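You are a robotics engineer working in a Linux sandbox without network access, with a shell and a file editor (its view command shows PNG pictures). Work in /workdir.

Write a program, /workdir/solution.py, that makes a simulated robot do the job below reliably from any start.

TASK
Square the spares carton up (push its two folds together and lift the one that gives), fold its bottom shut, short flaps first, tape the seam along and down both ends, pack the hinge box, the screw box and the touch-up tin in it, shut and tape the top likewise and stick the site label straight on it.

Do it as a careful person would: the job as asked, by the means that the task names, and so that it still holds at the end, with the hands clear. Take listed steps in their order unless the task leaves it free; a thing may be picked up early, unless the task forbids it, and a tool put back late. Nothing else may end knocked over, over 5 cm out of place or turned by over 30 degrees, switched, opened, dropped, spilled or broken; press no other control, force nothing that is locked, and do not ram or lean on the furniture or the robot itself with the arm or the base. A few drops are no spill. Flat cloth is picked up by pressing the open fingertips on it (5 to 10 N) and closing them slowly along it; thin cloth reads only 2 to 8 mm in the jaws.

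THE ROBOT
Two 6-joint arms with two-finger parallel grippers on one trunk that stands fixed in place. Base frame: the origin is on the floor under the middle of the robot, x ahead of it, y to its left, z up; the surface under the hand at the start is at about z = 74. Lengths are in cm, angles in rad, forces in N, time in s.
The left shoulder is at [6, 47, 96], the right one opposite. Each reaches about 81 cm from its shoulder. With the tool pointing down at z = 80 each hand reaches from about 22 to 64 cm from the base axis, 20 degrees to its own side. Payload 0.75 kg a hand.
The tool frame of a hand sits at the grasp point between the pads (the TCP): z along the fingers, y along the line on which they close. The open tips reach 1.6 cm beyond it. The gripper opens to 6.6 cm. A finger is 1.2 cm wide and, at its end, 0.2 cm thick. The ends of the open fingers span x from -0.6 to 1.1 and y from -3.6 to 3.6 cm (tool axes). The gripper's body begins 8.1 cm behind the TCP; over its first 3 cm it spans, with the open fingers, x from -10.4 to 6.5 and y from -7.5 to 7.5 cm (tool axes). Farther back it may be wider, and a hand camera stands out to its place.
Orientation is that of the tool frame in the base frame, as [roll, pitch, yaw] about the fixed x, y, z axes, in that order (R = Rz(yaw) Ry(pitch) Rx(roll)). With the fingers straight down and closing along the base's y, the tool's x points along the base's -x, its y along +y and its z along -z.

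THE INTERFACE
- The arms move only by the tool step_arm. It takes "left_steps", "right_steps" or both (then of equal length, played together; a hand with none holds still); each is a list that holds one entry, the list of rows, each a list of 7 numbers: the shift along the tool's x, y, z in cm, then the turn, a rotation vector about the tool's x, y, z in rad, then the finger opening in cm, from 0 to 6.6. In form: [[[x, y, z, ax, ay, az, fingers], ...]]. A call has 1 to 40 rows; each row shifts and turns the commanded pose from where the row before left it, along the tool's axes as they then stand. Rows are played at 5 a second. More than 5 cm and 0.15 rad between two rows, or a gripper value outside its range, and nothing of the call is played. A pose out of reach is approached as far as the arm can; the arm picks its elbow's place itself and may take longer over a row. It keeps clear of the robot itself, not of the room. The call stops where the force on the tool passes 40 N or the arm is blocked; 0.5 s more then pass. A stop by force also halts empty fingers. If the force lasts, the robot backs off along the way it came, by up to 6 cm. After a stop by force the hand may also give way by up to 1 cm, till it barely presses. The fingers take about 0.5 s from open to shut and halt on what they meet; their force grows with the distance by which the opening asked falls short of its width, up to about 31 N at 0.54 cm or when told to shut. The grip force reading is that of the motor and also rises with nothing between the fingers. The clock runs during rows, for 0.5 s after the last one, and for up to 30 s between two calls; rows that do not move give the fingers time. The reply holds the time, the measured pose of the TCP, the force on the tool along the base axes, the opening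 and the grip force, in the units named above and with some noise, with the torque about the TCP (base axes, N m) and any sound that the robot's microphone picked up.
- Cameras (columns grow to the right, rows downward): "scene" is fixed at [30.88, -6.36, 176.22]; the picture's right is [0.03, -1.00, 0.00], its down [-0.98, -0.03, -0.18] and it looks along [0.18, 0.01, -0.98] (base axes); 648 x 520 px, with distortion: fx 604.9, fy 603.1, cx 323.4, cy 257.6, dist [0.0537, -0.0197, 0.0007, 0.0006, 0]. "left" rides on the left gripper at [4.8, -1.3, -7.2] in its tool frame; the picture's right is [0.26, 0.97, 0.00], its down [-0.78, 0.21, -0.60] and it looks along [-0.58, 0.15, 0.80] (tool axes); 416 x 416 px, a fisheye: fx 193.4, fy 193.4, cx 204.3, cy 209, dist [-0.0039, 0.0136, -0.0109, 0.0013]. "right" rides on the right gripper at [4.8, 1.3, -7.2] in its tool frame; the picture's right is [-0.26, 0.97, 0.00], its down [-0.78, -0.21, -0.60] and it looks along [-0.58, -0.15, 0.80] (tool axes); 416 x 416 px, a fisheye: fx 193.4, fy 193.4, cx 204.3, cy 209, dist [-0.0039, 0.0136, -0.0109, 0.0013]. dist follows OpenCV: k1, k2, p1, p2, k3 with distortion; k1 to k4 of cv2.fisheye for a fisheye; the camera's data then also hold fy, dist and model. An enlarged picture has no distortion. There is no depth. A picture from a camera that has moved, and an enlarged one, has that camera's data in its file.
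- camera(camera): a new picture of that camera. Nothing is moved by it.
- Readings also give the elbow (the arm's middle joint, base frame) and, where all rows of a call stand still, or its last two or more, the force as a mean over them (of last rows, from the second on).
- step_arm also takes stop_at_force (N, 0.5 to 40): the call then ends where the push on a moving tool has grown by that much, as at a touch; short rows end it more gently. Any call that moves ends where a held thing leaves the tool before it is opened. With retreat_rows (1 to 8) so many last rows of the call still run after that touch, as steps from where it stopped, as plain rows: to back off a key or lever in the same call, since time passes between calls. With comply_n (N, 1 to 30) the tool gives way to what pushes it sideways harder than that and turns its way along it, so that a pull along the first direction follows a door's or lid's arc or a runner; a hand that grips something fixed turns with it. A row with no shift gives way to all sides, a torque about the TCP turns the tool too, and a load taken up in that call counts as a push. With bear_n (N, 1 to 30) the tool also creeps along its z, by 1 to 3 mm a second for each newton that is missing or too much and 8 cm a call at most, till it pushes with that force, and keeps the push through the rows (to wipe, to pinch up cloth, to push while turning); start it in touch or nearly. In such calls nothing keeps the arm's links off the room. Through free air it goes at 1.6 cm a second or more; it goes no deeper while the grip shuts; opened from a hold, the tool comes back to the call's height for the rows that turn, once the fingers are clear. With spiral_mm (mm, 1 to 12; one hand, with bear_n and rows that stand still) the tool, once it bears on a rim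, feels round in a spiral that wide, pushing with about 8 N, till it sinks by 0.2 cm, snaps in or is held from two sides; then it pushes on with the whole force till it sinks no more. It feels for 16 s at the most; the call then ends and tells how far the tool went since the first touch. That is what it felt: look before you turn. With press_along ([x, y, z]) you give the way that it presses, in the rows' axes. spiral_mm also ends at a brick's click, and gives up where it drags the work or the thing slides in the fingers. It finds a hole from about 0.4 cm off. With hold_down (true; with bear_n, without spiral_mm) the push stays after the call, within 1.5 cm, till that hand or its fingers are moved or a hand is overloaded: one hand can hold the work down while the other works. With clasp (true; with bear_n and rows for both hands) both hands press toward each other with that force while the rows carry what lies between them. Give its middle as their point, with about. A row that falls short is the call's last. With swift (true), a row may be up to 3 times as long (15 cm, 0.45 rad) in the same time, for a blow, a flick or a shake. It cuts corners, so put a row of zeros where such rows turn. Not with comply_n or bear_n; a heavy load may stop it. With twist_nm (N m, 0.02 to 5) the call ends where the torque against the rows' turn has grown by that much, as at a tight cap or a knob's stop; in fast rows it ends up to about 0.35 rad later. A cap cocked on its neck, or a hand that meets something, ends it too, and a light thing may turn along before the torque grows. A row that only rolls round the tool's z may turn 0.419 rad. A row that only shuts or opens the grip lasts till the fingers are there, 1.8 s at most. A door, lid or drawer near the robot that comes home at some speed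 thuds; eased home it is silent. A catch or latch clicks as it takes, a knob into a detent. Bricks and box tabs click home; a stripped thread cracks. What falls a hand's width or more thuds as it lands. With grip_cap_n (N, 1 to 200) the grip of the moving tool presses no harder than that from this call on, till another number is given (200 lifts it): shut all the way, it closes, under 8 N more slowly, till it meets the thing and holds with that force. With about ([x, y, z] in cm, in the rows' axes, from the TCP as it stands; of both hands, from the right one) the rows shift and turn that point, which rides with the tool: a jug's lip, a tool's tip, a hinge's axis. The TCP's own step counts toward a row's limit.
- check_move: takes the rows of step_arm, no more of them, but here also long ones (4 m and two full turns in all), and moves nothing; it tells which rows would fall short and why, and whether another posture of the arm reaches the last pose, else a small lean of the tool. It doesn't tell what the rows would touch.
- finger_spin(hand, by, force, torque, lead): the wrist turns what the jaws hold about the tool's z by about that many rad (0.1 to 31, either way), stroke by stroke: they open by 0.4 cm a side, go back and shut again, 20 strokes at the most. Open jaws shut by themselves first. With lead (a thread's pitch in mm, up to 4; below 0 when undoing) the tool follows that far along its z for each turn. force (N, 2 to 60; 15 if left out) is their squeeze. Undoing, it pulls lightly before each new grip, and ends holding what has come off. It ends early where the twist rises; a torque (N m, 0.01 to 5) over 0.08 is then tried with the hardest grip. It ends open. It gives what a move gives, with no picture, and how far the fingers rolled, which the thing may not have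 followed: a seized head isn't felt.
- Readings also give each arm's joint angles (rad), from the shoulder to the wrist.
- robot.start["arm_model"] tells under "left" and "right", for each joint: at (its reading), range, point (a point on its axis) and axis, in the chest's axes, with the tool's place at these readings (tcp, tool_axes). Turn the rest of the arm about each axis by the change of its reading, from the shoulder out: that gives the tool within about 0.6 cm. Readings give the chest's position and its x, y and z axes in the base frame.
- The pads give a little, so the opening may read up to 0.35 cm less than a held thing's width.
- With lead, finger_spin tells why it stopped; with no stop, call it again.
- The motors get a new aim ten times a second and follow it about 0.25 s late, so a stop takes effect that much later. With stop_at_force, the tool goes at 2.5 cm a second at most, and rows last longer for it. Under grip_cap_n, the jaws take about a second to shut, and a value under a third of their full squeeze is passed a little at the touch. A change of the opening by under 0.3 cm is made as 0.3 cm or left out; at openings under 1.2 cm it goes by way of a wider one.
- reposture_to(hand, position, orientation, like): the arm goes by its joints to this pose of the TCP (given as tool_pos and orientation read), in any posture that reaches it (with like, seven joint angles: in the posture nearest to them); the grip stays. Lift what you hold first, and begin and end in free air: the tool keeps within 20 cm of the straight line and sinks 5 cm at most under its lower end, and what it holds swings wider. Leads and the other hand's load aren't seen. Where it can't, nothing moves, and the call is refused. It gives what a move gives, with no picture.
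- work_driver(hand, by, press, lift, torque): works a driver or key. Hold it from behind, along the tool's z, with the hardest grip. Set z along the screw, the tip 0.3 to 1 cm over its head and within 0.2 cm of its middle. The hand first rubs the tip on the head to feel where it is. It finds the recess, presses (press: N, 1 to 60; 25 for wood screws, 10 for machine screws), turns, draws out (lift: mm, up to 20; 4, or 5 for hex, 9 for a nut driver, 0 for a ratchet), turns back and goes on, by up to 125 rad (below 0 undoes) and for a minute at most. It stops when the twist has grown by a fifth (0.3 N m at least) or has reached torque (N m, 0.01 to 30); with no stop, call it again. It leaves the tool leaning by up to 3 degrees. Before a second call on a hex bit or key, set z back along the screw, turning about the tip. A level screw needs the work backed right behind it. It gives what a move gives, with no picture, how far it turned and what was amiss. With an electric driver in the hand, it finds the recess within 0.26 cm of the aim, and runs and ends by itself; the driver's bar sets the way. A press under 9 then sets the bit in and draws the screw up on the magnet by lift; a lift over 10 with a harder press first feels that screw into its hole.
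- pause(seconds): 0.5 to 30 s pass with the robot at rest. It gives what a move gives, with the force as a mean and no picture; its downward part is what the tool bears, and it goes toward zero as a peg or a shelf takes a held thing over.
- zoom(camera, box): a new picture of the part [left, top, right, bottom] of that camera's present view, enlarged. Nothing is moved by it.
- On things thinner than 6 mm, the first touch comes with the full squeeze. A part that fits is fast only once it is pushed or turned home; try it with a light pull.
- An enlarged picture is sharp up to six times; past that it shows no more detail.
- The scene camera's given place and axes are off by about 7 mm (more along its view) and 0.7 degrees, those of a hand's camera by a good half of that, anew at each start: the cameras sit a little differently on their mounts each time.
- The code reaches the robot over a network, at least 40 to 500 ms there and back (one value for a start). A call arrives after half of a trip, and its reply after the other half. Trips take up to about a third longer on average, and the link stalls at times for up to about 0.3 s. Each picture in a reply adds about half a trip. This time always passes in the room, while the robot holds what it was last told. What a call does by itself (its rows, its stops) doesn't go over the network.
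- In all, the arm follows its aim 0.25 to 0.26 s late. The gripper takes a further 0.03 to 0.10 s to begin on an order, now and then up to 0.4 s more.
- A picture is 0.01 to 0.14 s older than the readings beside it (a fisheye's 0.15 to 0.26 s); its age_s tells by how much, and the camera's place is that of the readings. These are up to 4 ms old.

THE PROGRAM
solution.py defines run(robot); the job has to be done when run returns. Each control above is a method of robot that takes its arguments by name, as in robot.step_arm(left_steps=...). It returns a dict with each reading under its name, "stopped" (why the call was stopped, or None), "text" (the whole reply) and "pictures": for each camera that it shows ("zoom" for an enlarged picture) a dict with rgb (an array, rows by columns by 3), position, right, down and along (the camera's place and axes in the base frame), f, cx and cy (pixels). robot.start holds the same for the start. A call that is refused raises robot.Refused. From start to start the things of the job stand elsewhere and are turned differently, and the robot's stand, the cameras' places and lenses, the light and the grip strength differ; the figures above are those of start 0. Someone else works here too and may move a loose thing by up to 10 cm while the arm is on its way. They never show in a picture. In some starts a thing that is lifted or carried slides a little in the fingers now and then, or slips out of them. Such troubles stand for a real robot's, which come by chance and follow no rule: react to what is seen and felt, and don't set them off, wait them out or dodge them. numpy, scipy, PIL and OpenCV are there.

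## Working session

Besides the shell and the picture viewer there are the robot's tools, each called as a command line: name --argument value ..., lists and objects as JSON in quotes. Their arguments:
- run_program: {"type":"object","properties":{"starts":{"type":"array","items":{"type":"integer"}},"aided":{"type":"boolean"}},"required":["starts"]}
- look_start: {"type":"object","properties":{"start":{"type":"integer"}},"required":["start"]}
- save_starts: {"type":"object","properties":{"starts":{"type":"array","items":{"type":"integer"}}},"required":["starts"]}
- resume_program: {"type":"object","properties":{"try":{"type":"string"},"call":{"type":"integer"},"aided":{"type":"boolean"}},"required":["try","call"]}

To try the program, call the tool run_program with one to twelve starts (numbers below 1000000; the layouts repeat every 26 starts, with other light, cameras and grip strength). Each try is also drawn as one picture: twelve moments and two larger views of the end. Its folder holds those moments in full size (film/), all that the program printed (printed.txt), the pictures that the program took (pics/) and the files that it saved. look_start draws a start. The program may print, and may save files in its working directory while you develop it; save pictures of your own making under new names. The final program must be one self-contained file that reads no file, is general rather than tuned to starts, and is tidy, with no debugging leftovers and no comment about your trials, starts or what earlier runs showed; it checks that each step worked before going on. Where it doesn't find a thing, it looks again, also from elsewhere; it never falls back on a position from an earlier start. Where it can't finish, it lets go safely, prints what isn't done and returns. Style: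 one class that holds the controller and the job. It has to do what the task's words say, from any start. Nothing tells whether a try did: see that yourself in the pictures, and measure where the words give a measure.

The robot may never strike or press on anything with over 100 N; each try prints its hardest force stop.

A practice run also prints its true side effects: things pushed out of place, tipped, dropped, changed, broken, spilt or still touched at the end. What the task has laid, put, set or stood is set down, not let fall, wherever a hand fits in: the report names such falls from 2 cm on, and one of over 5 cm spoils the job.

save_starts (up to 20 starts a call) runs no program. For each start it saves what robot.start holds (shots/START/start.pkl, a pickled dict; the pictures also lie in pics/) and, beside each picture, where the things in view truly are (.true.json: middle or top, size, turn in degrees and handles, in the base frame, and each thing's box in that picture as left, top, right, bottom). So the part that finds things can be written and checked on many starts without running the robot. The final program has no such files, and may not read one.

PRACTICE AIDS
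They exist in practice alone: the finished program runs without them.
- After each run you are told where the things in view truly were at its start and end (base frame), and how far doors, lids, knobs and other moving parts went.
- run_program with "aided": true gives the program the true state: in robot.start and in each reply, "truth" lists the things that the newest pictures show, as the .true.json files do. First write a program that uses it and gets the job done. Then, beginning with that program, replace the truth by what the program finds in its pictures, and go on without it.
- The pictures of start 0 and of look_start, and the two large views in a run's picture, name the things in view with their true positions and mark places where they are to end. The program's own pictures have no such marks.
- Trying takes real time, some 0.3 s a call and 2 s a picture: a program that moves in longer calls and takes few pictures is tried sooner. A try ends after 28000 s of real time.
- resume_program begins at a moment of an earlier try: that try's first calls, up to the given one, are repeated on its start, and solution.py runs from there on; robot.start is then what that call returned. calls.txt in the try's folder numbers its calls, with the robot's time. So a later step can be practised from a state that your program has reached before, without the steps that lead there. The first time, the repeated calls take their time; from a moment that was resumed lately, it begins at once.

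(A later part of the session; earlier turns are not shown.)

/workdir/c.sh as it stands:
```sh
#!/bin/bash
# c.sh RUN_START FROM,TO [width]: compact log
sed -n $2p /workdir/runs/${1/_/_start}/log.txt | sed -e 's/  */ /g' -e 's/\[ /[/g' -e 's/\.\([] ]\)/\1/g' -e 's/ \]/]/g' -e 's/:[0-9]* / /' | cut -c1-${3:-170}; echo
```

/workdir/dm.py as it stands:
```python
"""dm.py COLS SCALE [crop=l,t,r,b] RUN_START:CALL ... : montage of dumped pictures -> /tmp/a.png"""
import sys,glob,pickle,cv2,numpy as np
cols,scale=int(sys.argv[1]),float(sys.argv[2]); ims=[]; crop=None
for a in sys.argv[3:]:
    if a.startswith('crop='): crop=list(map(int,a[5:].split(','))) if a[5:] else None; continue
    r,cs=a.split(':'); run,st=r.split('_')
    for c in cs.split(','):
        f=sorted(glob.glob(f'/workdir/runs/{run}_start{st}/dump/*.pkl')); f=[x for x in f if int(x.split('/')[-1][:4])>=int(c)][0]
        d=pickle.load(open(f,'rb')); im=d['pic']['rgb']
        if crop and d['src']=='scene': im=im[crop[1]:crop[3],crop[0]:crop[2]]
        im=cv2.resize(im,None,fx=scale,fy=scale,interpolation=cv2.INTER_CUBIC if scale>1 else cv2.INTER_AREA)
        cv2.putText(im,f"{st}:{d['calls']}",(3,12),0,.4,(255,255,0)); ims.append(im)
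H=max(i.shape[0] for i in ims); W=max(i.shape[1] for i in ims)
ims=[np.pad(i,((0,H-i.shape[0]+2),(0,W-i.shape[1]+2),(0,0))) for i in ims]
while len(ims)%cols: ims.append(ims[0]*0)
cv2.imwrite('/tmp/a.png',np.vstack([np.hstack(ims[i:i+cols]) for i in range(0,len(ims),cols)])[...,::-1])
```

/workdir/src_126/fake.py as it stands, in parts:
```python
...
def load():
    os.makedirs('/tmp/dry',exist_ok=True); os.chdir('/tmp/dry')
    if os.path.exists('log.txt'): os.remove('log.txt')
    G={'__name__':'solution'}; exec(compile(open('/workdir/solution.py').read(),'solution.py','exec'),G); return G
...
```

```bash
cd /workdir; cat src/50_seeing.py; grep -n "^def change" -A 5 src/*.py
```

```text
    # ------------------------------------------------------------ looking

    def view(self, camera, picture):
        """A picture with what is needed to measure in it."""
        if camera not in self.grey:
            self.grey[camera] = table_grey(picture)
        arms = [self.balls(h, self.joints(h), self.width(h)) for h in HANDS if h != camera]
        if camera in HANDS:
            arms.append(carried(self.tool(camera), finger_balls(self.width(camera)) * [1, 1, 1, 1.35]))
        view = {'camera': camera, 'picture': picture, 'image': balanced(picture, self.grey[camera]),
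                'arms': np.vstack(arms), 'mount': camera_pose(picture)}
        if camera in HANDS:
            view.update(motors=self.motors(camera), mount=inv(self.reading(camera)) @ view['mount'])
        return view

    def look(self, camera):
        return self.view(camera, self.call('camera', camera=camera)['pictures'][camera])

    def looks(self, name):
        """Views by the scene camera and by each empty hand that is near the thing."""
        near = [h for h in HANDS if self.load[h] is NO_LOAD and norm(self.aim(h)[:2, 3] - self.spots[name][:2]) < 42]
        self.latest = [self.look(camera) for camera in (*near, 'scene')]
        return self.latest

    def eye(self, view, error=None):
        """Where the camera of a view truly was."""
        camera = view['camera']
        error = self.errors[camera] if error is None else error
        T = view['mount'] @ offset(error[-6:])
        return footing(camera, error) @ fk(camera, view['motors'] + error[:6]) @ T if camera in HANDS else T

    def overhead(self, views, points, names):
        """The maps of the named colours at these points, blended from all views, and the weight that each view has at each point."""
        sums, weights = dict.fromkeys(names, 0), []
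        for view in views:
            eye = self.eye(view)
            maps, way = colours(view, project(view['picture'], eye, points)), eye[:3, 3] - points
            weight = maps['known'] * ramp(way[..., 2] / norm(way), 0.55, 0.9) * (way @ eye[:3, 2] < 0)
            weights.append(np.float32(weight * ~hidden(eye[:3, 3], points, view['arms']) * np.minimum(view['picture']['f'] / norm(way), 10)))
            for c in names:
                sums[c] = sums[c] + (maps[c].T * weights[-1].T).T
        return {c: np.float32(sums[c].T / (sum(weights).T + 0.05)).T for c in names}, np.array(weights)

    def table_edge(self, views, points, contrast):
        """The first row of these points on the table's plane at which the table ends in a straight line, or the view does."""
        maps, weights = self.overhead(views, points, ['rgb'])
        balls = np.insert(points.reshape(-1, 3), 3, 2.5, axis=1)
        bare = np.min([gaps(balls, self.obstacles[name]) for name in ('carton', 'label', 'gun', *GOODS)], axis=0) > 0
        usable = (weights.sum(axis=0) > 1) & bare.reshape(points.shape[:2])
        change = np.ma.masked_array(maps['rgb'][4:] - maps['rgb'][:-4], np.dstack([~(usable[4:] & usable[:-4])] * 3))
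        strength = norm(np.ma.median(change, axis=1).filled(1))
        return points[3 + np.argmax(np.r_[strength, 1] > contrast), 0]

    def seam(self, view, rim):
        """The dark line between the long flaps: how plain it is, how far it lies off the rim's middle and how far it is turned."""
        best, across = (0, 0, 0), np.arange(-50, 51) * 0.06
        maps, weights = self.overhead([view], app(rim, grid(np.arange(-44, 45) / 4, across, 0)), ['rgb', 'card'])
        light = maps['rgb'].mean(axis=2) + 0.05
        beside, card = (np.minimum(np.roll(a, 7, 1), np.roll(a, -7, 1)) for a in (light, maps['card'] * (weights[0] > 0.3)))
        groove = np.clip(1 - light / beside, 0, 0.5) * card
        for turn in np.arange(-7, 7.1, 0.25):
            line = sum(np.roll(row, -round((i - 44) / 4 * sin(turn) / 0.06)) for i, row in enumerate(groove)) / 4
            best = max(best, (line.max() - np.median(line), across[line.argmax()], turn))
        return best

    def match(self, views, name, spot, reach, turns):
        """The best match of a thing within reach (cm) of a spot and at these turns from it: its score, up to 1, and its spot."""
        parts = shape(name, spot)
        height = max(p[1][2, 3] for p in parts)
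        radius = max(norm(p[1][:2, 3] - spot[:2]) + norm(p[2]) for p in parts) + 2
        step = max(0.3, radius / 50)
        inner, outer = (np.arange(-int(r / step), int(r / step) + 1) * step for r in (radius, radius + reach))
        maps, weights = self.overhead(views, grid(spot[0] + outer, spot[1] + outer, height), {p[0] for p in parts} - {'any'})
        unseen = np.float32(0.35 * ramp(weights.sum(axis=0), 0.5, 0))
        origin = np.average([self.eye(view)[:3, 3] for view in views], axis=0, weights=weights.sum(axis=(1, 2)) + 1e-9)
        best = (-1, spot)
        for turn in turns:
            turned = np.r_[spot[:2], spot[2] + turn, spot[3:]]
            seen, score = cast(origin, grid(spot[0] + inner, spot[1] + inner, height), shape(name, turned)), 0
            for colour, values in maps.items():
                inside = seen == colour
                around = (cv2.blur(np.float32(inside), (9, 9)) > 0.1) & ~inside & (seen != 'any')
                template = np.float32(inside / max(1, inside.sum()) - around / max(1, around.sum()))
                score = score + cv2.matchTemplate(values + unseen, template, cv2.TM_CCORR) / len(maps)
            where = np.array(np.unravel_index(score.argmax(), score.shape))
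            if score.max() > best[0]:
                best = (float(score.max()), np.r_[turned[:2] + (where - (len(score) - 1) / 2) * step, turned[2:]])
        return best

    def fit(self, views, spots, reaches, calibrate=False):
        """Moves the things (and the cameras' and joints' errors) till their outlines lie on those in the views.

        Gives the spots, and for each thing the share of its outline that the better views show there.
        """
        state = {name: np.array(spot, float) for name, spot in spots.items()}
        prior = {name: (spot.copy(), spread(spot)) for name, spot in state.items()}
        for camera in {view['camera'] for view in views} if calibrate else ():
            state[camera] = self.errors[camera].copy()
            prior[camera] = (0, ERROR_SPREAD[camera in HANDS])
        ends = np.cumsum([0] + [len(x) for x in state.values()])
        columns = {key: slice(a, b) for key, a, b in zip(state, ends, ends[1:])}
        for reach in reaches:
            bodies = {name: [shape(name, state[name] + d) for d in nudges(prior[name][1])] for name in spots}
            slopes, misses, noise, shares = [], [], [], {name: [0.0] for name in spots}
            for view in views:
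                camera, picture = view['camera'], view['picture']
                eyes = [self.eye(view, state[camera] + d) for d in nudges(prior[camera][1])] if calibrate else [self.eye(view)]
                for name, body in bodies.items():
                    index, local, found, normal, count = outline(view, eyes[0], body[0], reach)
                    if len(index) < 4:
                        continue
                    points = [placed_points(parts, index, local) for parts in body]
                    slope = np.zeros((len(index), ends[-1]))
                    for key, pairs in ((name, [(eyes[0], p) for p in points]), (camera, [(e, points[0]) for e in eyes])):
                        miss = np.column_stack([((project(picture, *pair) - found) * normal).sum(axis=1) for pair in pairs])
                        if key in columns:
                            slope[:, columns[key]] = (miss[:, 1:] - miss[:, :1]) / NUDGE
                    pixel = norm(points[0] - eyes[0][:3, 3]) / picture['f']
                    slopes.append(slope), misses.append(miss[:, 0]), noise.append(np.hypot(0.4, max(0.06, reach / 5) / pixel))
                    shares[name].append((np.abs(miss[:, 0]) < np.hypot(0.8, 0.2 / pixel)).sum() / max(count, 20))
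            if not slopes:
                return spots, dict.fromkeys(spots, 0.0)
            noise = np.concatenate(noise)
            slope, miss = np.vstack(slopes) / noise[:, None], np.concatenate(misses) / noise
            drift, step = np.concatenate([(state[key] - prior[key][0]) / prior[key][1] for key in state]), np.zeros(ends[-1])
            for _ in range(8):
                weighted = slope.T / (1 + (miss + slope @ step) ** 2) / 6
                step = -np.linalg.solve(weighted @ slope + np.eye(ends[-1]), weighted @ miss + drift)
            for key in state:
                state[key] += step[columns[key]] * prior[key][1]
        for camera in state.keys() - spots.keys():
            if camera in HANDS:
                self.q[camera] = self.q[camera] + (state[camera] - self.errors[camera])[:6]
            self.errors[camera] = state[camera]
        return {name: state[name] for name in spots}, {name: sorted(found)[-1 - len(found) // 5] for name, found in shares.items()}
src/10_geom.py:88:def change(spot, other):
src/10_geom.py-89-    """How far two spots differ, a turn of five degrees counting as a centimetre."""
src/10_geom.py-90-    return norm([spot[0] - other[0], spot[1] - other[1], wrap(spot[2] - other[2]) / 5])
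src/10_geom.py-91-
src/10_geom.py-92-
src/10_geom.py-93-def inv(T):
```

```bash
cd /workdir; for r in 101_start33 104_start50 110_start130 110_start134 115_start146 115_start149; do echo "== $r"; grep -n "find gun\|TROUBLE.*right hand.*left the tool" runs/$r/log.txt | sed -e 's/  */ /g' -e 's/share//' | awk '{ if ($0 ~ /TROUBLE/) print "   DROP"; else {sub(/.*true/,""); print "   "$0} }' | uniq | tr '\n' ' '; echo; done; cat src/dev_overlay.py | sed -n 1,234p | grep -n "def \|class " | tr '\n' ' '; cat src/dry.py; cat src/fake.py
```

```text
== 101_start33
    [ 45.9 -53.3 5. ]    DROP     [ 48.1 -44.4 -60. ]     [ 48. -45.5 -62. ]     [ 47.9 -45.4 -61. ]     [ 48.1 -45.4 -62. ]     [ 47.8 -46.3 -54. ]     [ 47.9 -46.1 -53. ] 
== 104_start50
    [ 57.1 -46.8 -2. ]     [ 57.3 -47. -7. ]    DROP 
== 110_start130
    [ 50.9 -53.3 5. ]    DROP     [ 49.9 -47.6 6. ]     [ 50.9 -53.1 6. ] 
== 110_start134
    [ 57.5 -47. 7. ]    DROP     [ 46.6 -42.3 53. ]     [ 58. -47. 7.]    DROP 
== 115_start146
    [ 40.3 -57.1 16. ]    DROP     [ 39.8 -56.3 -5. ]     [ 40.4 -55.5 16. ] 
== 115_start149
    [ 43.1 -56.8 0. ]     [ 43.3 -56.6 0. ]    DROP     [ 49.3 -49.8 25. ] 
7:def log(*a): 12:class Dev(Packer): 16:    def __init__(self, robot, state=None): 29:    def save(self, name): 35:    def truths(self, r): 39:    def where(self): 47:    def call(self, name, **k): 62:    def play(self, script, first=0, last=None): 68:    def report(self, e): 75:    def confirm(self, colour, points, complaint): 80:    def seam(self, view, rim): 83:    def label_error(self, name, place, views): 91:    def attempt(self, step, check, hands=HANDS, tries=5): 106:    def band(self, view, points): 111:    def why(b, script, lim=0.6): 113:        def put(k, v): 136:    def move(self, left=None, right=None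, **k): 158:    def true_spot(self, name): 169:    def fit(self, views, spots, reaches, calibrate=False): 175:    def find(self, name, views, *a, **k): 181:    def identify(self): 187:    def stage_(self, name, *a): 192:    def snap(self, size=56): 200:    def angles(self): 210:    def check_grip(self): 216:    def tape_script(self): 219:    def lay_tape(self, script, number, aside): 224:    def gun_truth(self): 229:    def true_roller(self): """Whole job on a stand-in robot with perception stubbed: python3 dry.py LAYOUTS (uses ../solution.py dev build)."""
import sys,os,pickle,time,traceback,numpy as np
sys.path.insert(0,'/workdir/src'); import fake
LAY=pickle.load(open('/workdir/layouts2.pkl','rb'))
src=compile(open('/workdir/solution.py').read(),'solution.py','exec')
for i in map(int,sys.argv[1:]):
    os.makedirs(f'/tmp/dry/{i}',exist_ok=True); os.chdir(f'/tmp/dry/{i}')
    if os.path.exists('log.txt'): os.remove('log.txt')
    G={'__name__':'solution'}; exec(src,G); Dev=G['Dev']; G['STIFFNESS']=G['STIFFNESS']*1e4; G['TRAIL_UP']=G['TRAIL_UP']*0; G['TRAIL_DOWN']=G['TRAIL_DOWN']*0
    class Dry(Dev):
        def survey(s):
            sp,(f,l)=LAY[i]
            f=f if i>25 else 20.7 if i in (16,19) else 35.7 if i in (12,13,24) else 30.7 if i in (0,20,25) else 25.7
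            if i==1: l=48
            s.edges=(f,l)
            for n,v in sp.items(): s.note(n,v)
            s.withdraw()
        def check_grip(s): pass
        def look(s,c): return {'camera':c}
        def seam(s,*a): return (0,0,0)
        def find(s,n,*a,**k): s.note(n,s.spots[n]); return True
        def seek(s,n,*a,**k): return (1 if n==s.state else 0), s.spots[n]
        def call(s,name,**k):
            r=Dev.call(s,name,**k); s.heard+=['rip','snap']; return r
        def width(s,h):
            if s.jaw[h]>0: return s.jaw[h]
            f=sys._getframe(1)
            if f.f_code.co_name=='check_width': return G['GOODS'][f.f_locals['name']][1]
            return 2.2 if f.f_code.co_name=='take_gun' or s.load[h]['weight'] else 0.25
        def confirm(s,*a): pass
        def band(s,*a): return 1
        def shows(s,*a): return 0
        def label_error(s,*a): return np.zeros(3)
    if os.path.exists('/workdir/src/dry_extra.py'): exec(open('/workdir/src/dry_extra.py').read())
    G['Dev']=Dry; G['STATE'],G['FIRST'],G['LAST'],G['PEEK']=None,0,99,False; G['print']=lambda *a,**k: print(*a,**k) if k else None
    f=fake.Fake(G,pickle.load(open(f'/workdir/shots/{i%26}/start.pkl','rb'))); t=time.time()
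    G['run'](f)
    bad=[l.strip()[:230] for l in open('log.txt') if l.startswith(('FAILED','TROUBLE','  tight'))]
    bad=list(dict.fromkeys(bad))
    print(i,round(f.t),'s cpu',round(time.time()-t),*['\n    '+x for x in bad],flush=True)
"""Stand-in robot that follows every command exactly (reach check only)."""
import sys,os,runpy,pickle,re,json,glob,numpy as np
def load():
    os.makedirs('/tmp/dry',exist_ok=True); os.chdir('/tmp/dry')
    if os.path.exists('log.txt'): os.remove('log.txt')
    G={'__name__':'solution'}; exec(compile(open('/workdir/solution.py').read(),'solution.py','exec'),G); return G
def truth(i):
    out={}
    for f in glob.glob(f'/workdir/shots/{i}/pics/*.true.json'):
        d=json.load(open(f))
        for t in (d if isinstance(d,list) else d.get('things',d)): out[t['name']]=t
    return list(out.values())
class Fake:
    class Refused(Exception): pass
    def __init__(s,G,now,sent=None,truth=()):
        s.G=G; s.now=now; s.truth=list(truth); Rot=G['Rotation']
        s.T=dict(sent) if sent else {h:G['pose'](now[h+'_tool_pos'],G['DOWN']) for h in G['HANDS']}
        s.q={h:np.delete(now[h+'_joint angles'],2) for h in s.T}; s.w={h:now[h+'_gripper_width'] for h in s.T}; s.t=0; s.start=s.reply(); s.low={}
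    def reply(s):
        r=dict(s.now,stopped=None,text='',truth=s.truth,time=s.t); r.setdefault('pictures',{})
        for h,T in s.T.items():
            r[h+'_tool_pos']=T[:3,3]; r[h+'_orientation']=s.G['Rotation'].from_matrix(T[:3,:3]).as_euler('xyz'); r[h+'_joint angles']=np.insert(s.q[h],2,0); r[h+'_gripper_width']=s.w[h]
        return r
    def step_arm(s,**k):
        G=s.G; n=0
        for h in s.T:
            rows=k.get(h+'_steps',[[]])[0]; n=max(n,len(rows))
            for row in rows:
                s.T[h]=s.T[h]@G['pose'](row[:3],G['rotation'](row[3:6])); s.q[h],sp=G['ik_near'](h,s.T[h],s.q[h]); s.w[h]=row[6]
                L=G['LIMITS']; m=min((s.q[h]-L[:,0]).min(),(L[:,1]-s.q[h]).min())
                s.low[h]=np.minimum(s.low.get(h,[99,99,99]),[sp,m,abs(s.q[h][4])])
        s.t+=n/5+0.5
        return s.reply()
    def reposture_to(s,hand,position,orientation,like):
        s.T[hand]=s.G['pose'](position,s.G['Rotation'].from_euler('xyz',orientation).as_matrix()); s.q[hand]=np.delete(like,2); return s.reply()
    def __getattr__(s,n): return lambda **k: dict(s.reply(),pictures={})
if __name__=='__main__':
    import time
    G=load()
    for i in map(int,sys.argv[1:]):
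        f=Fake(G,pickle.load(open(f'/workdir/shots/{i}/start.pkl','rb')),truth=truth(i)); t=time.time()
        try: G['run'](f); print(i,'ok',round(f.t),'s, cpu',round(time.time()-t),f.low)
        except Exception as e:
            import traceback; print(i,'FAIL',[(t.name,t.lineno) for t in traceback.extract_tb(e.__traceback__)][1:],repr(e))
```

```bash
cd /workdir; ./c.sh 126_56971 462,492 220
```

```text
== 13t call 436 t 918
[437] tape L p[33.5 -10.7 86.2] e[0.1 0.1 -0] F[-2 4 28] w4.62
[438] take_gun R p[48.9 -59.9 85.9] e[-0.3 0.3 -0.4] F[0 0 2] w5.49
[439] take_gun R p[49.3 -60.2 82.3] e[0.1 -0.1 0] F[1 -1 2] w5.49
 find gun share [0.79 0.81] [51.7 -57.1 18.1] true [52.1 -56.9 19]
[441] take_gun R p[49.1 -59.9 82.6] e[0.1 -0 0.3] F[5 -2 -2] w5.49
[442] take_gun R p[48.8 -59.7 76] e[-0.1 0.1 -0.3] F[-0 -0 4] w5.49
[443] take_gun R p[48.9 -59.8 76] e[-0.1 0.1 -0.3] F[-3 1 5] w2.17
[444] take_gun R p[46.6 -59.3 86.8] e[0.1 0 -0.1] F[7 -5 -8] w2.17 roller [-46.9 14.6 -0.5] aim [-46.9 14.6 -0.1] s2
 slip [0.66 0.66 0.64 0.42 0.16 0.21] roller [0.4 0 0.12] swing 0.6
 gun in hand (age 0) centre [0.8 0.2 -0.4] handle [0.7 0.2 -0.4] pivot 0.1
 style {'near' (0, 12), 'heel': 0, 'far': (165, 0)}
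 NOTE 447 stopped in row 18 (right hand) the force on the tool passed its limit at 40 N (the readings are from after the stop); the commanded pose is now the measured one
[447] tape R p[58.1 -73.9 96.8] e[0 0 0] F[1 -1 -3] w2.17 roller [-71.6 30.5 17.1] aim [-71.6 30.5 17.1] s-23
TROUBLE a move ended early stopped in row 18 (right hand): the force on the tool passed its limit at 40 N (the readings are from after the stop); the commanded pose is now the measured one [('tape', 2057), ('travel', 130
 T btf=90 ftf=90 ltf=90 rtf=90 bw=92 lw=88 rw=88 | spares [32.6, -21.2, 79.2] y140.0 t90
[449] let_go R p[58 -73.8 96.8] e[-0.1 0.1 0] F[11 -11 -5] w2.17
[450] let_go R p[58 -73.8 96.8] e[-0.1 0.1 0] F[10 -11 -7] w2.17
[451] let_go R p[56.2 -76 101.4] e[-0.2 -0.2 0.2] F[-8 10 -5] w2.17 roller [-71.5 33.4 22] aim [-71.6 33.1 21.5] s-24
 slip [0.76 0.76 0.76 0.52 0.34 0.19] roller [0.39 0 0.33] swing 0.2
 gun in hand (age 0) centre [0.2 0.4 -1.1] handle [0.2 0.4 -1.1] pivot -0.5
[454] lay_gun_down R p[46 -59.1 86.8] e[0.1 -0.1 0] F[-0 0 -3] w2.17 roller [-46.3 14.3 -0.5] aim [-46.3 14.4 -0.6] s-0
[455] lay_gun_down R p[48.7 -60 76.9] e[0.1 -0 0.3] F[6 -2 -8] w2.17 roller [-50.2 14.1 -6.1] aim [-50 14 -6.6] s-1
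[456] lay_gun_down R p[48.3 -60 76.1] e[-0.3 -0.1 -0.2] F[-0 -0 -2] w2.17
[457] lay_gun_down R p[48.4 -59.9 76] e[-0.3 0.1 -0.3] F[-3 0 1] w3.78
[458] lay_gun_down R p[48.7 -60.1 86.4] e[0.1 -0.1 0.5] F[0 -1 -4] w3.78
[459] let_go R p[30.9 -42.1 110.9] e[-0.4 -0.1 -0.3] F[4 0 2] w3.78
[460] inspect R p[39.2 -21.2 109.3] e[-0 0.1 0.2] F[-4 -4 -3] w6.58
 find upright share [0.88] [37.8 -14.4 139 92.6 90 90 90 90] true [38.2 -14.6 140 87.9 89.7 89.7 89.5 89.2]
 confirm lit card 9999
 confirm lit card 9999
```

```bash
cd /workdir; ls runs/126_start56971/dump | awk -F_ '$1>443 && $1<456' | tr '\n' ' '; python3 dm.py 3 0.8 126_56971:446,448,452; python3 - <<'E'
import pickle,glob
for f in sorted(glob.glob('runs/126_start56971/dump/04[45]*'))[:8]:
    d=pickle.load(open(f,'rb')); print(f[-16:], {k:(v if k!='pic' else 0) for k,v in d.items() if k in('calls',)}, d.get('now',{}).get('right_joint angles'), d.keys())
E
grep -n "^447\|^446" runs/126_start56971/fric.txt | cut -c1-300; head -3 runs/126_start56971/fric.txt | cut -c1-300
```

```text
0445_right.pkl 0446_scene.pkl 0448_scene.pkl 0452_right.pkl 0453_scene.pkl p/0440_right.pkl {'calls': 440} [-0.288, 0.522, 0.0, 1.641, -0.009, 0.951, 2.52] dict_keys(['pic', 'src', 'now', 'things', 'errors', 'grey', 'spots', 'where', 'calls'])
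p/0445_right.pkl {'calls': 445} [-0.552, 0.922, 0.0, 1.105, 0.649, 1.967, 2.25] dict_keys(['pic', 'src', 'now', 'things', 'errors', 'grey', 'spots', 'where', 'calls'])
p/0446_scene.pkl {'calls': 446} [-0.552, 0.922, 0.0, 1.105, 0.649, 1.967, 2.25] dict_keys(['pic', 'src', 'now', 'things', 'errors', 'grey', 'spots', 'where', 'calls'])
p/0448_scene.pkl {'calls': 448} [-0.771, 0.899, 0.0, 0.791, 1.054, 1.55, 2.532] dict_keys(['pic', 'src', 'now', 'things', 'errors', 'grey', 'spots', 'where', 'calls'])
p/0452_right.pkl {'calls': 452} [-0.822, 0.895, 0.0, 0.646, 1.063, 1.663, 2.627] dict_keys(['pic', 'src', 'now', 'things', 'errors', 'grey', 'spots', 'where', 'calls'])
p/0453_scene.pkl {'calls': 453} [-0.822, 0.895, 0.0, 0.646, 1.063, 1.663, 2.627] dict_keys(['pic', 'src', 'now', 'things', 'errors', 'grey', 'spots', 'where', 'calls'])
l survey 1 0.0 0.0 25 0.195 -0.436 1.829 0.008 1.567 -0.009 -1.0 -1.0 1.0 0.75 -1.0 -1.0 -2.5 19.9 -28.3 4.5 22.0 -3.0
r survey 2 0.0 0.0 25 0.197 -0.44 1.836 0.003 1.568 -0.011 -1.0 -1.0 1.0 -0.32 1.0 -1.0 -0.4 16.4 -21.4 4.1 12.6 -4.8
l survey 4 0.0 0.0 25 1.547 -0.135 2.131 -0.415 0.662 -0.516 1.0 1.0 1.0 -1.0 -1.0 -1.0 2.5 4.2 -1.7 -28.8 11.5 18.6
```

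View /tmp/a.png

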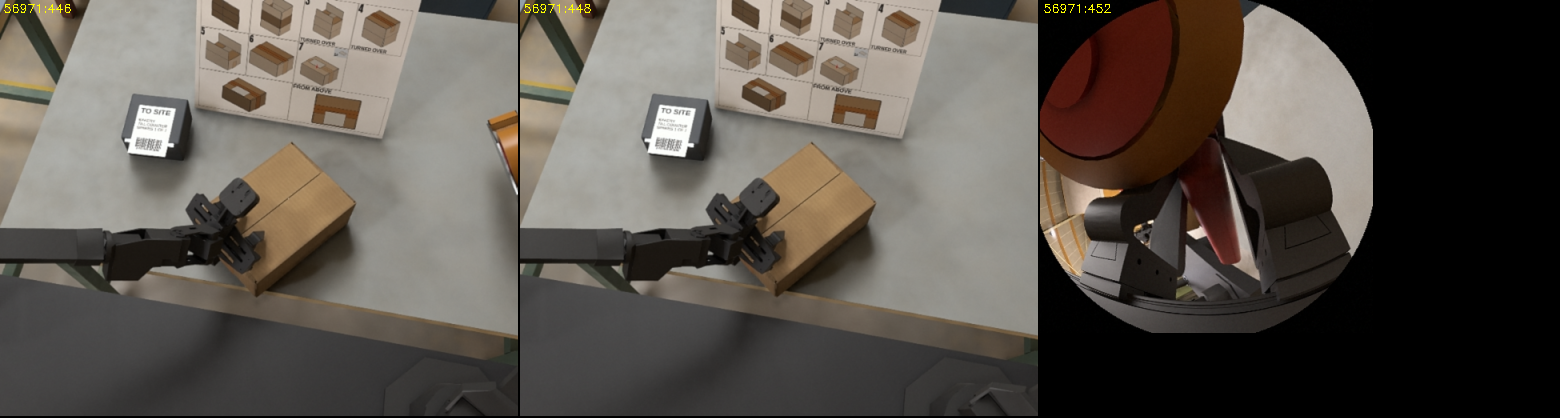

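```bash
cd /workdir; cat runs/*_start*/log.txt | grep "NOTE" | grep -v "^ *NOTE [0-9]* *heard" | sed -e 's/[0-9.]\+/N/g' -e 's/(right hand)/(H)/;s/(left hand)/(H)/' | cut -c1-260 | sort | uniq -c | sort -rn | head -14; for r in runs/1[0-2]*_start*/; do [ -f $r/log.txt ] && grep "find gun" $r/log.txt | sed -e 's/.*true//' -e 's/[][]//g' | awk -v r=$r 'NR>1 && ($1-x)^2+($2-y)^2>5 {print r, x,y,t,"->",$1,$2,$3} {x=$1;y=$2;t=$3}'; done | head -20; grep -n "^HAND \|^HAND=\|HAND =" src/10_geom.py; grep -n "def strength" -A 8 src/10_geom.py
```

```text
     67   NOTE N stopped in row N (H): the force on the tool passed its limit at N N (the readings are from after the stop); the commanded pose is now the measured one
     30   NOTE N stopped in row N (H): the held thing left the tool; the commanded pose is now the measured one
     15   NOTE N stopped in row N (H): the arm was blocked (hand on something outside); the commanded pose is now the measured one
     13   NOTE N ['right hand out of reach, approached as far as the arm can: row N (row N: joint N at its end (N is at the shoulder); short by N cm and N rad)']
      9   NOTE N ['stops so far: N, the hardest at N N']
      8   NOTE N right hand out of reach, approached as far as the arm can: row N (row N: the arm would meet the robot's body; short by N cm and N rad)
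      3   NOTE N stopped in row N (H): the force on the tool changed by as much as was asked; the commanded pose now lies on the row's line, as far along as the tool got
      2   NOTE N stopped in row N (H): the arm was blocked; the commanded pose is now the measured one
      2   NOTE N right hand out of reach, approached as far as the arm can: row N (row N: the arm would meet the robot's body; short by N cm and N rad) | heard: rip
      1   NOTE N the left wrist leant on something, up to N N
      1   NOTE N right hand out of reach, approached as far as the arm can: row N (row N: the arm can't take that pose from this posture; short by N cm and N rad)
      1   NOTE N left hand out of reach, approached as far as the arm can: row N (row N: the arm would meet the robot's body; short by N cm and N rad)
      1   NOTE N left hand out of reach, approached as far as the arm can: row N (row N: the arm can't take that pose from this posture; short by N cm and N rad)
runs/101_start33/ 45.9 -53.3 5. -> 48.1 -44.4 -60.
runs/110_start130/ 50.9 -53.3 5. -> 49.9 -47.6 6.
runs/110_start130/ 49.9 -47.6 6. -> 50.9 -53.1 6.
runs/110_start134/ 57.5 -47. 7. -> 46.6 -42.3 53.
runs/110_start134/ 46.6 -42.3 53. -> 58. -47. 7.
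runs/115_start149/ 43.3 -56.6 0. -> 49.3 -49.8 25.
runs/126_start30288/ 60.6 -47.4 -7. -> 62.2 -66.3 54.
runs/126_start69637/ 41.5 -43.9 9. -> 49. -44.4 -136.
192:def strength(hand, q, weight):
193-    """How much farther out the shoulder could still lift the arm with this weight."""
194-    T, _, wrist = links(hand, q)
195-    return 67.5 - 2.7 * weight - (0.63, 0.37) @ norm((np.array([wrist, T[:3, 3]]) - shoulder(hand))[:, :2])
196-
197-
198-def finger_balls(jaw):
199-    """The fingers as balls (x, y, z, radius) in the tool frame."""
200-    finger = np.array([(0.2, 0.1, 1.1, 0.6), (0.1, 0.3, 0.2, 0.85), (-0.2, 0.5, -1.0, 1.25), (-0.6, 0.8, -2.7, 1.7), (-1.1, 1.8, -5.6, 2.7)])
```

```bash
cd /workdir; cat src/x_job.py; sed -n 12,34p src/dev_overlay.py; sed -n 88,105p src/dev_overlay.py; cat src/st.sh; cat src/ed.py
```

```text
REPLAN, PEEK = False, True
Dev.TRACE = ()


def run(robot):
    import traceback
    b = Dev(robot, STATE)
    if STATE and FIRST > 1 and REPLAN: b.plan(); log(b.stations)
    if STATE and STATE.endswith('t.pkl') and STATE[-6].isdigit(): b.fold_longs = lambda: (b.__dict__.pop('fold_longs'), b.find_seam())
    if STATE and FIRST > 6: b.stations.setdefault(('gun', 'inverted'), b.spots['gun'])
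    try:
        b.work()
    except KeyboardInterrupt:
        pass
    except Exception as e:
        log('FAILED', repr(e), [(t.name, t.lineno) for t in traceback.extract_tb(e.__traceback__)][1:])


STATE, FIRST, LAST = None, 0, 99
class Dev(Packer):
    TRACE = ()
    share = []

    def __init__(self, robot, state=None):
        self.calls, self.things, self.stage = 0, {}, ''
        if state:
            self.robot = robot
            self.__dict__.update(pickle.load(open(state, 'rb'))); self.errors['known'] = np.zeros(6); self.heard = []
            self.load = {h: NO_LOAD if not len(l['balls']) else l if l['weight'] else LABEL_LOAD for h, l in self.load.items()}
            self.__dict__.setdefault('planned', {}); self.__dict__.setdefault('rest', dict.fromkeys(HANDS, REST)); self.obstacles.update(STAND)
            self.latest = []; self.__dict__.setdefault('random', np.random.default_rng(0)); self.__dict__.setdefault('possible', ()); self.__dict__.setdefault('in_hand', None); self.__dict__.setdefault('state', [n for n in CARTON if n in self.spots][-1])
        else:
            super().__init__(robot)
            self.truths(robot.start)
        self.number = -1

    def save(self, name):
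        d = {k: v for k, v in self.__dict__.items() if k not in ('robot', 'script', 'latest')}
        d['now'] = {k: v for k, v in self.now.items() if k != 'pictures'}
        pickle.dump(d, open(name + '.pkl', 'wb'))
        log(f'== {name} call {self.calls} t {self.now["time"]:.0f}')

        log('  label', name, e.round(1), 'true yaw', t and c and round(wrap(t['yaw'] + 90 - c['yaw'], 180), 1))
        return e

    def attempt(self, step, check, hands=HANDS, tries=5):
        name = '_'.join([step.func.__name__, step.args[0].split()[0]]) if hasattr(step, 'func') else step.__name__
        if hands != HANDS:
            self.save(f'{self.number}t')
            return super().attempt(step, check, hands, tries)
        self.number += 1
        if self.number < FIRST: return
        if self.number >= LAST: raise KeyboardInterrupt
        import resource; log(f'#### {self.number} {name} t={self.now["time"]:.0f} cpu={time.process_time():.0f} mem={resource.getrusage(resource.RUSAGE_SELF).ru_maxrss // 1024}')
        try: super().attempt(step, check, hands, tries)
        except Exception as e:
            self.report(e); log('FAILED', name); raise
        self.angles(); self.save(str(self.number + 1))
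        if name == 'plan': log(self.edges, self.stations)

#!/bin/bash
# st.sh RUN_DIR|- STATE_NAME FIRST LAST : build the dev program resuming from a saved state
cd /workdir/src; s=None; [ "$1" != - ] && s="'/workdir/runs/$1/$2.pkl'" && grep "^== $2 " ../runs/$1/log.txt
sed -i "s|^STATE, FIRST, LAST = .*|STATE, FIRST, LAST = $s, $3, $4|" x_job.py; python3 mk.py x_job.py
def sub(f,a,b,n=1):
    f='/workdir/src/'+f; s=open(f).read(); assert s.count(a)>=1,(f,a)
    if n==1: assert s.count(a)==1,(f,a,s.count(a))
    open(f,'w').write(s.replace(a,b))
def swap(f,start,end,new):
    """replace from the text start up to (not including) the text end"""
    f='/workdir/src/'+f; s=open(f).read(); i=s.index(start); j=s.index(end,i+1) if end else len(s); open(f,'w').write(s[:i]+new+s[j:])
```

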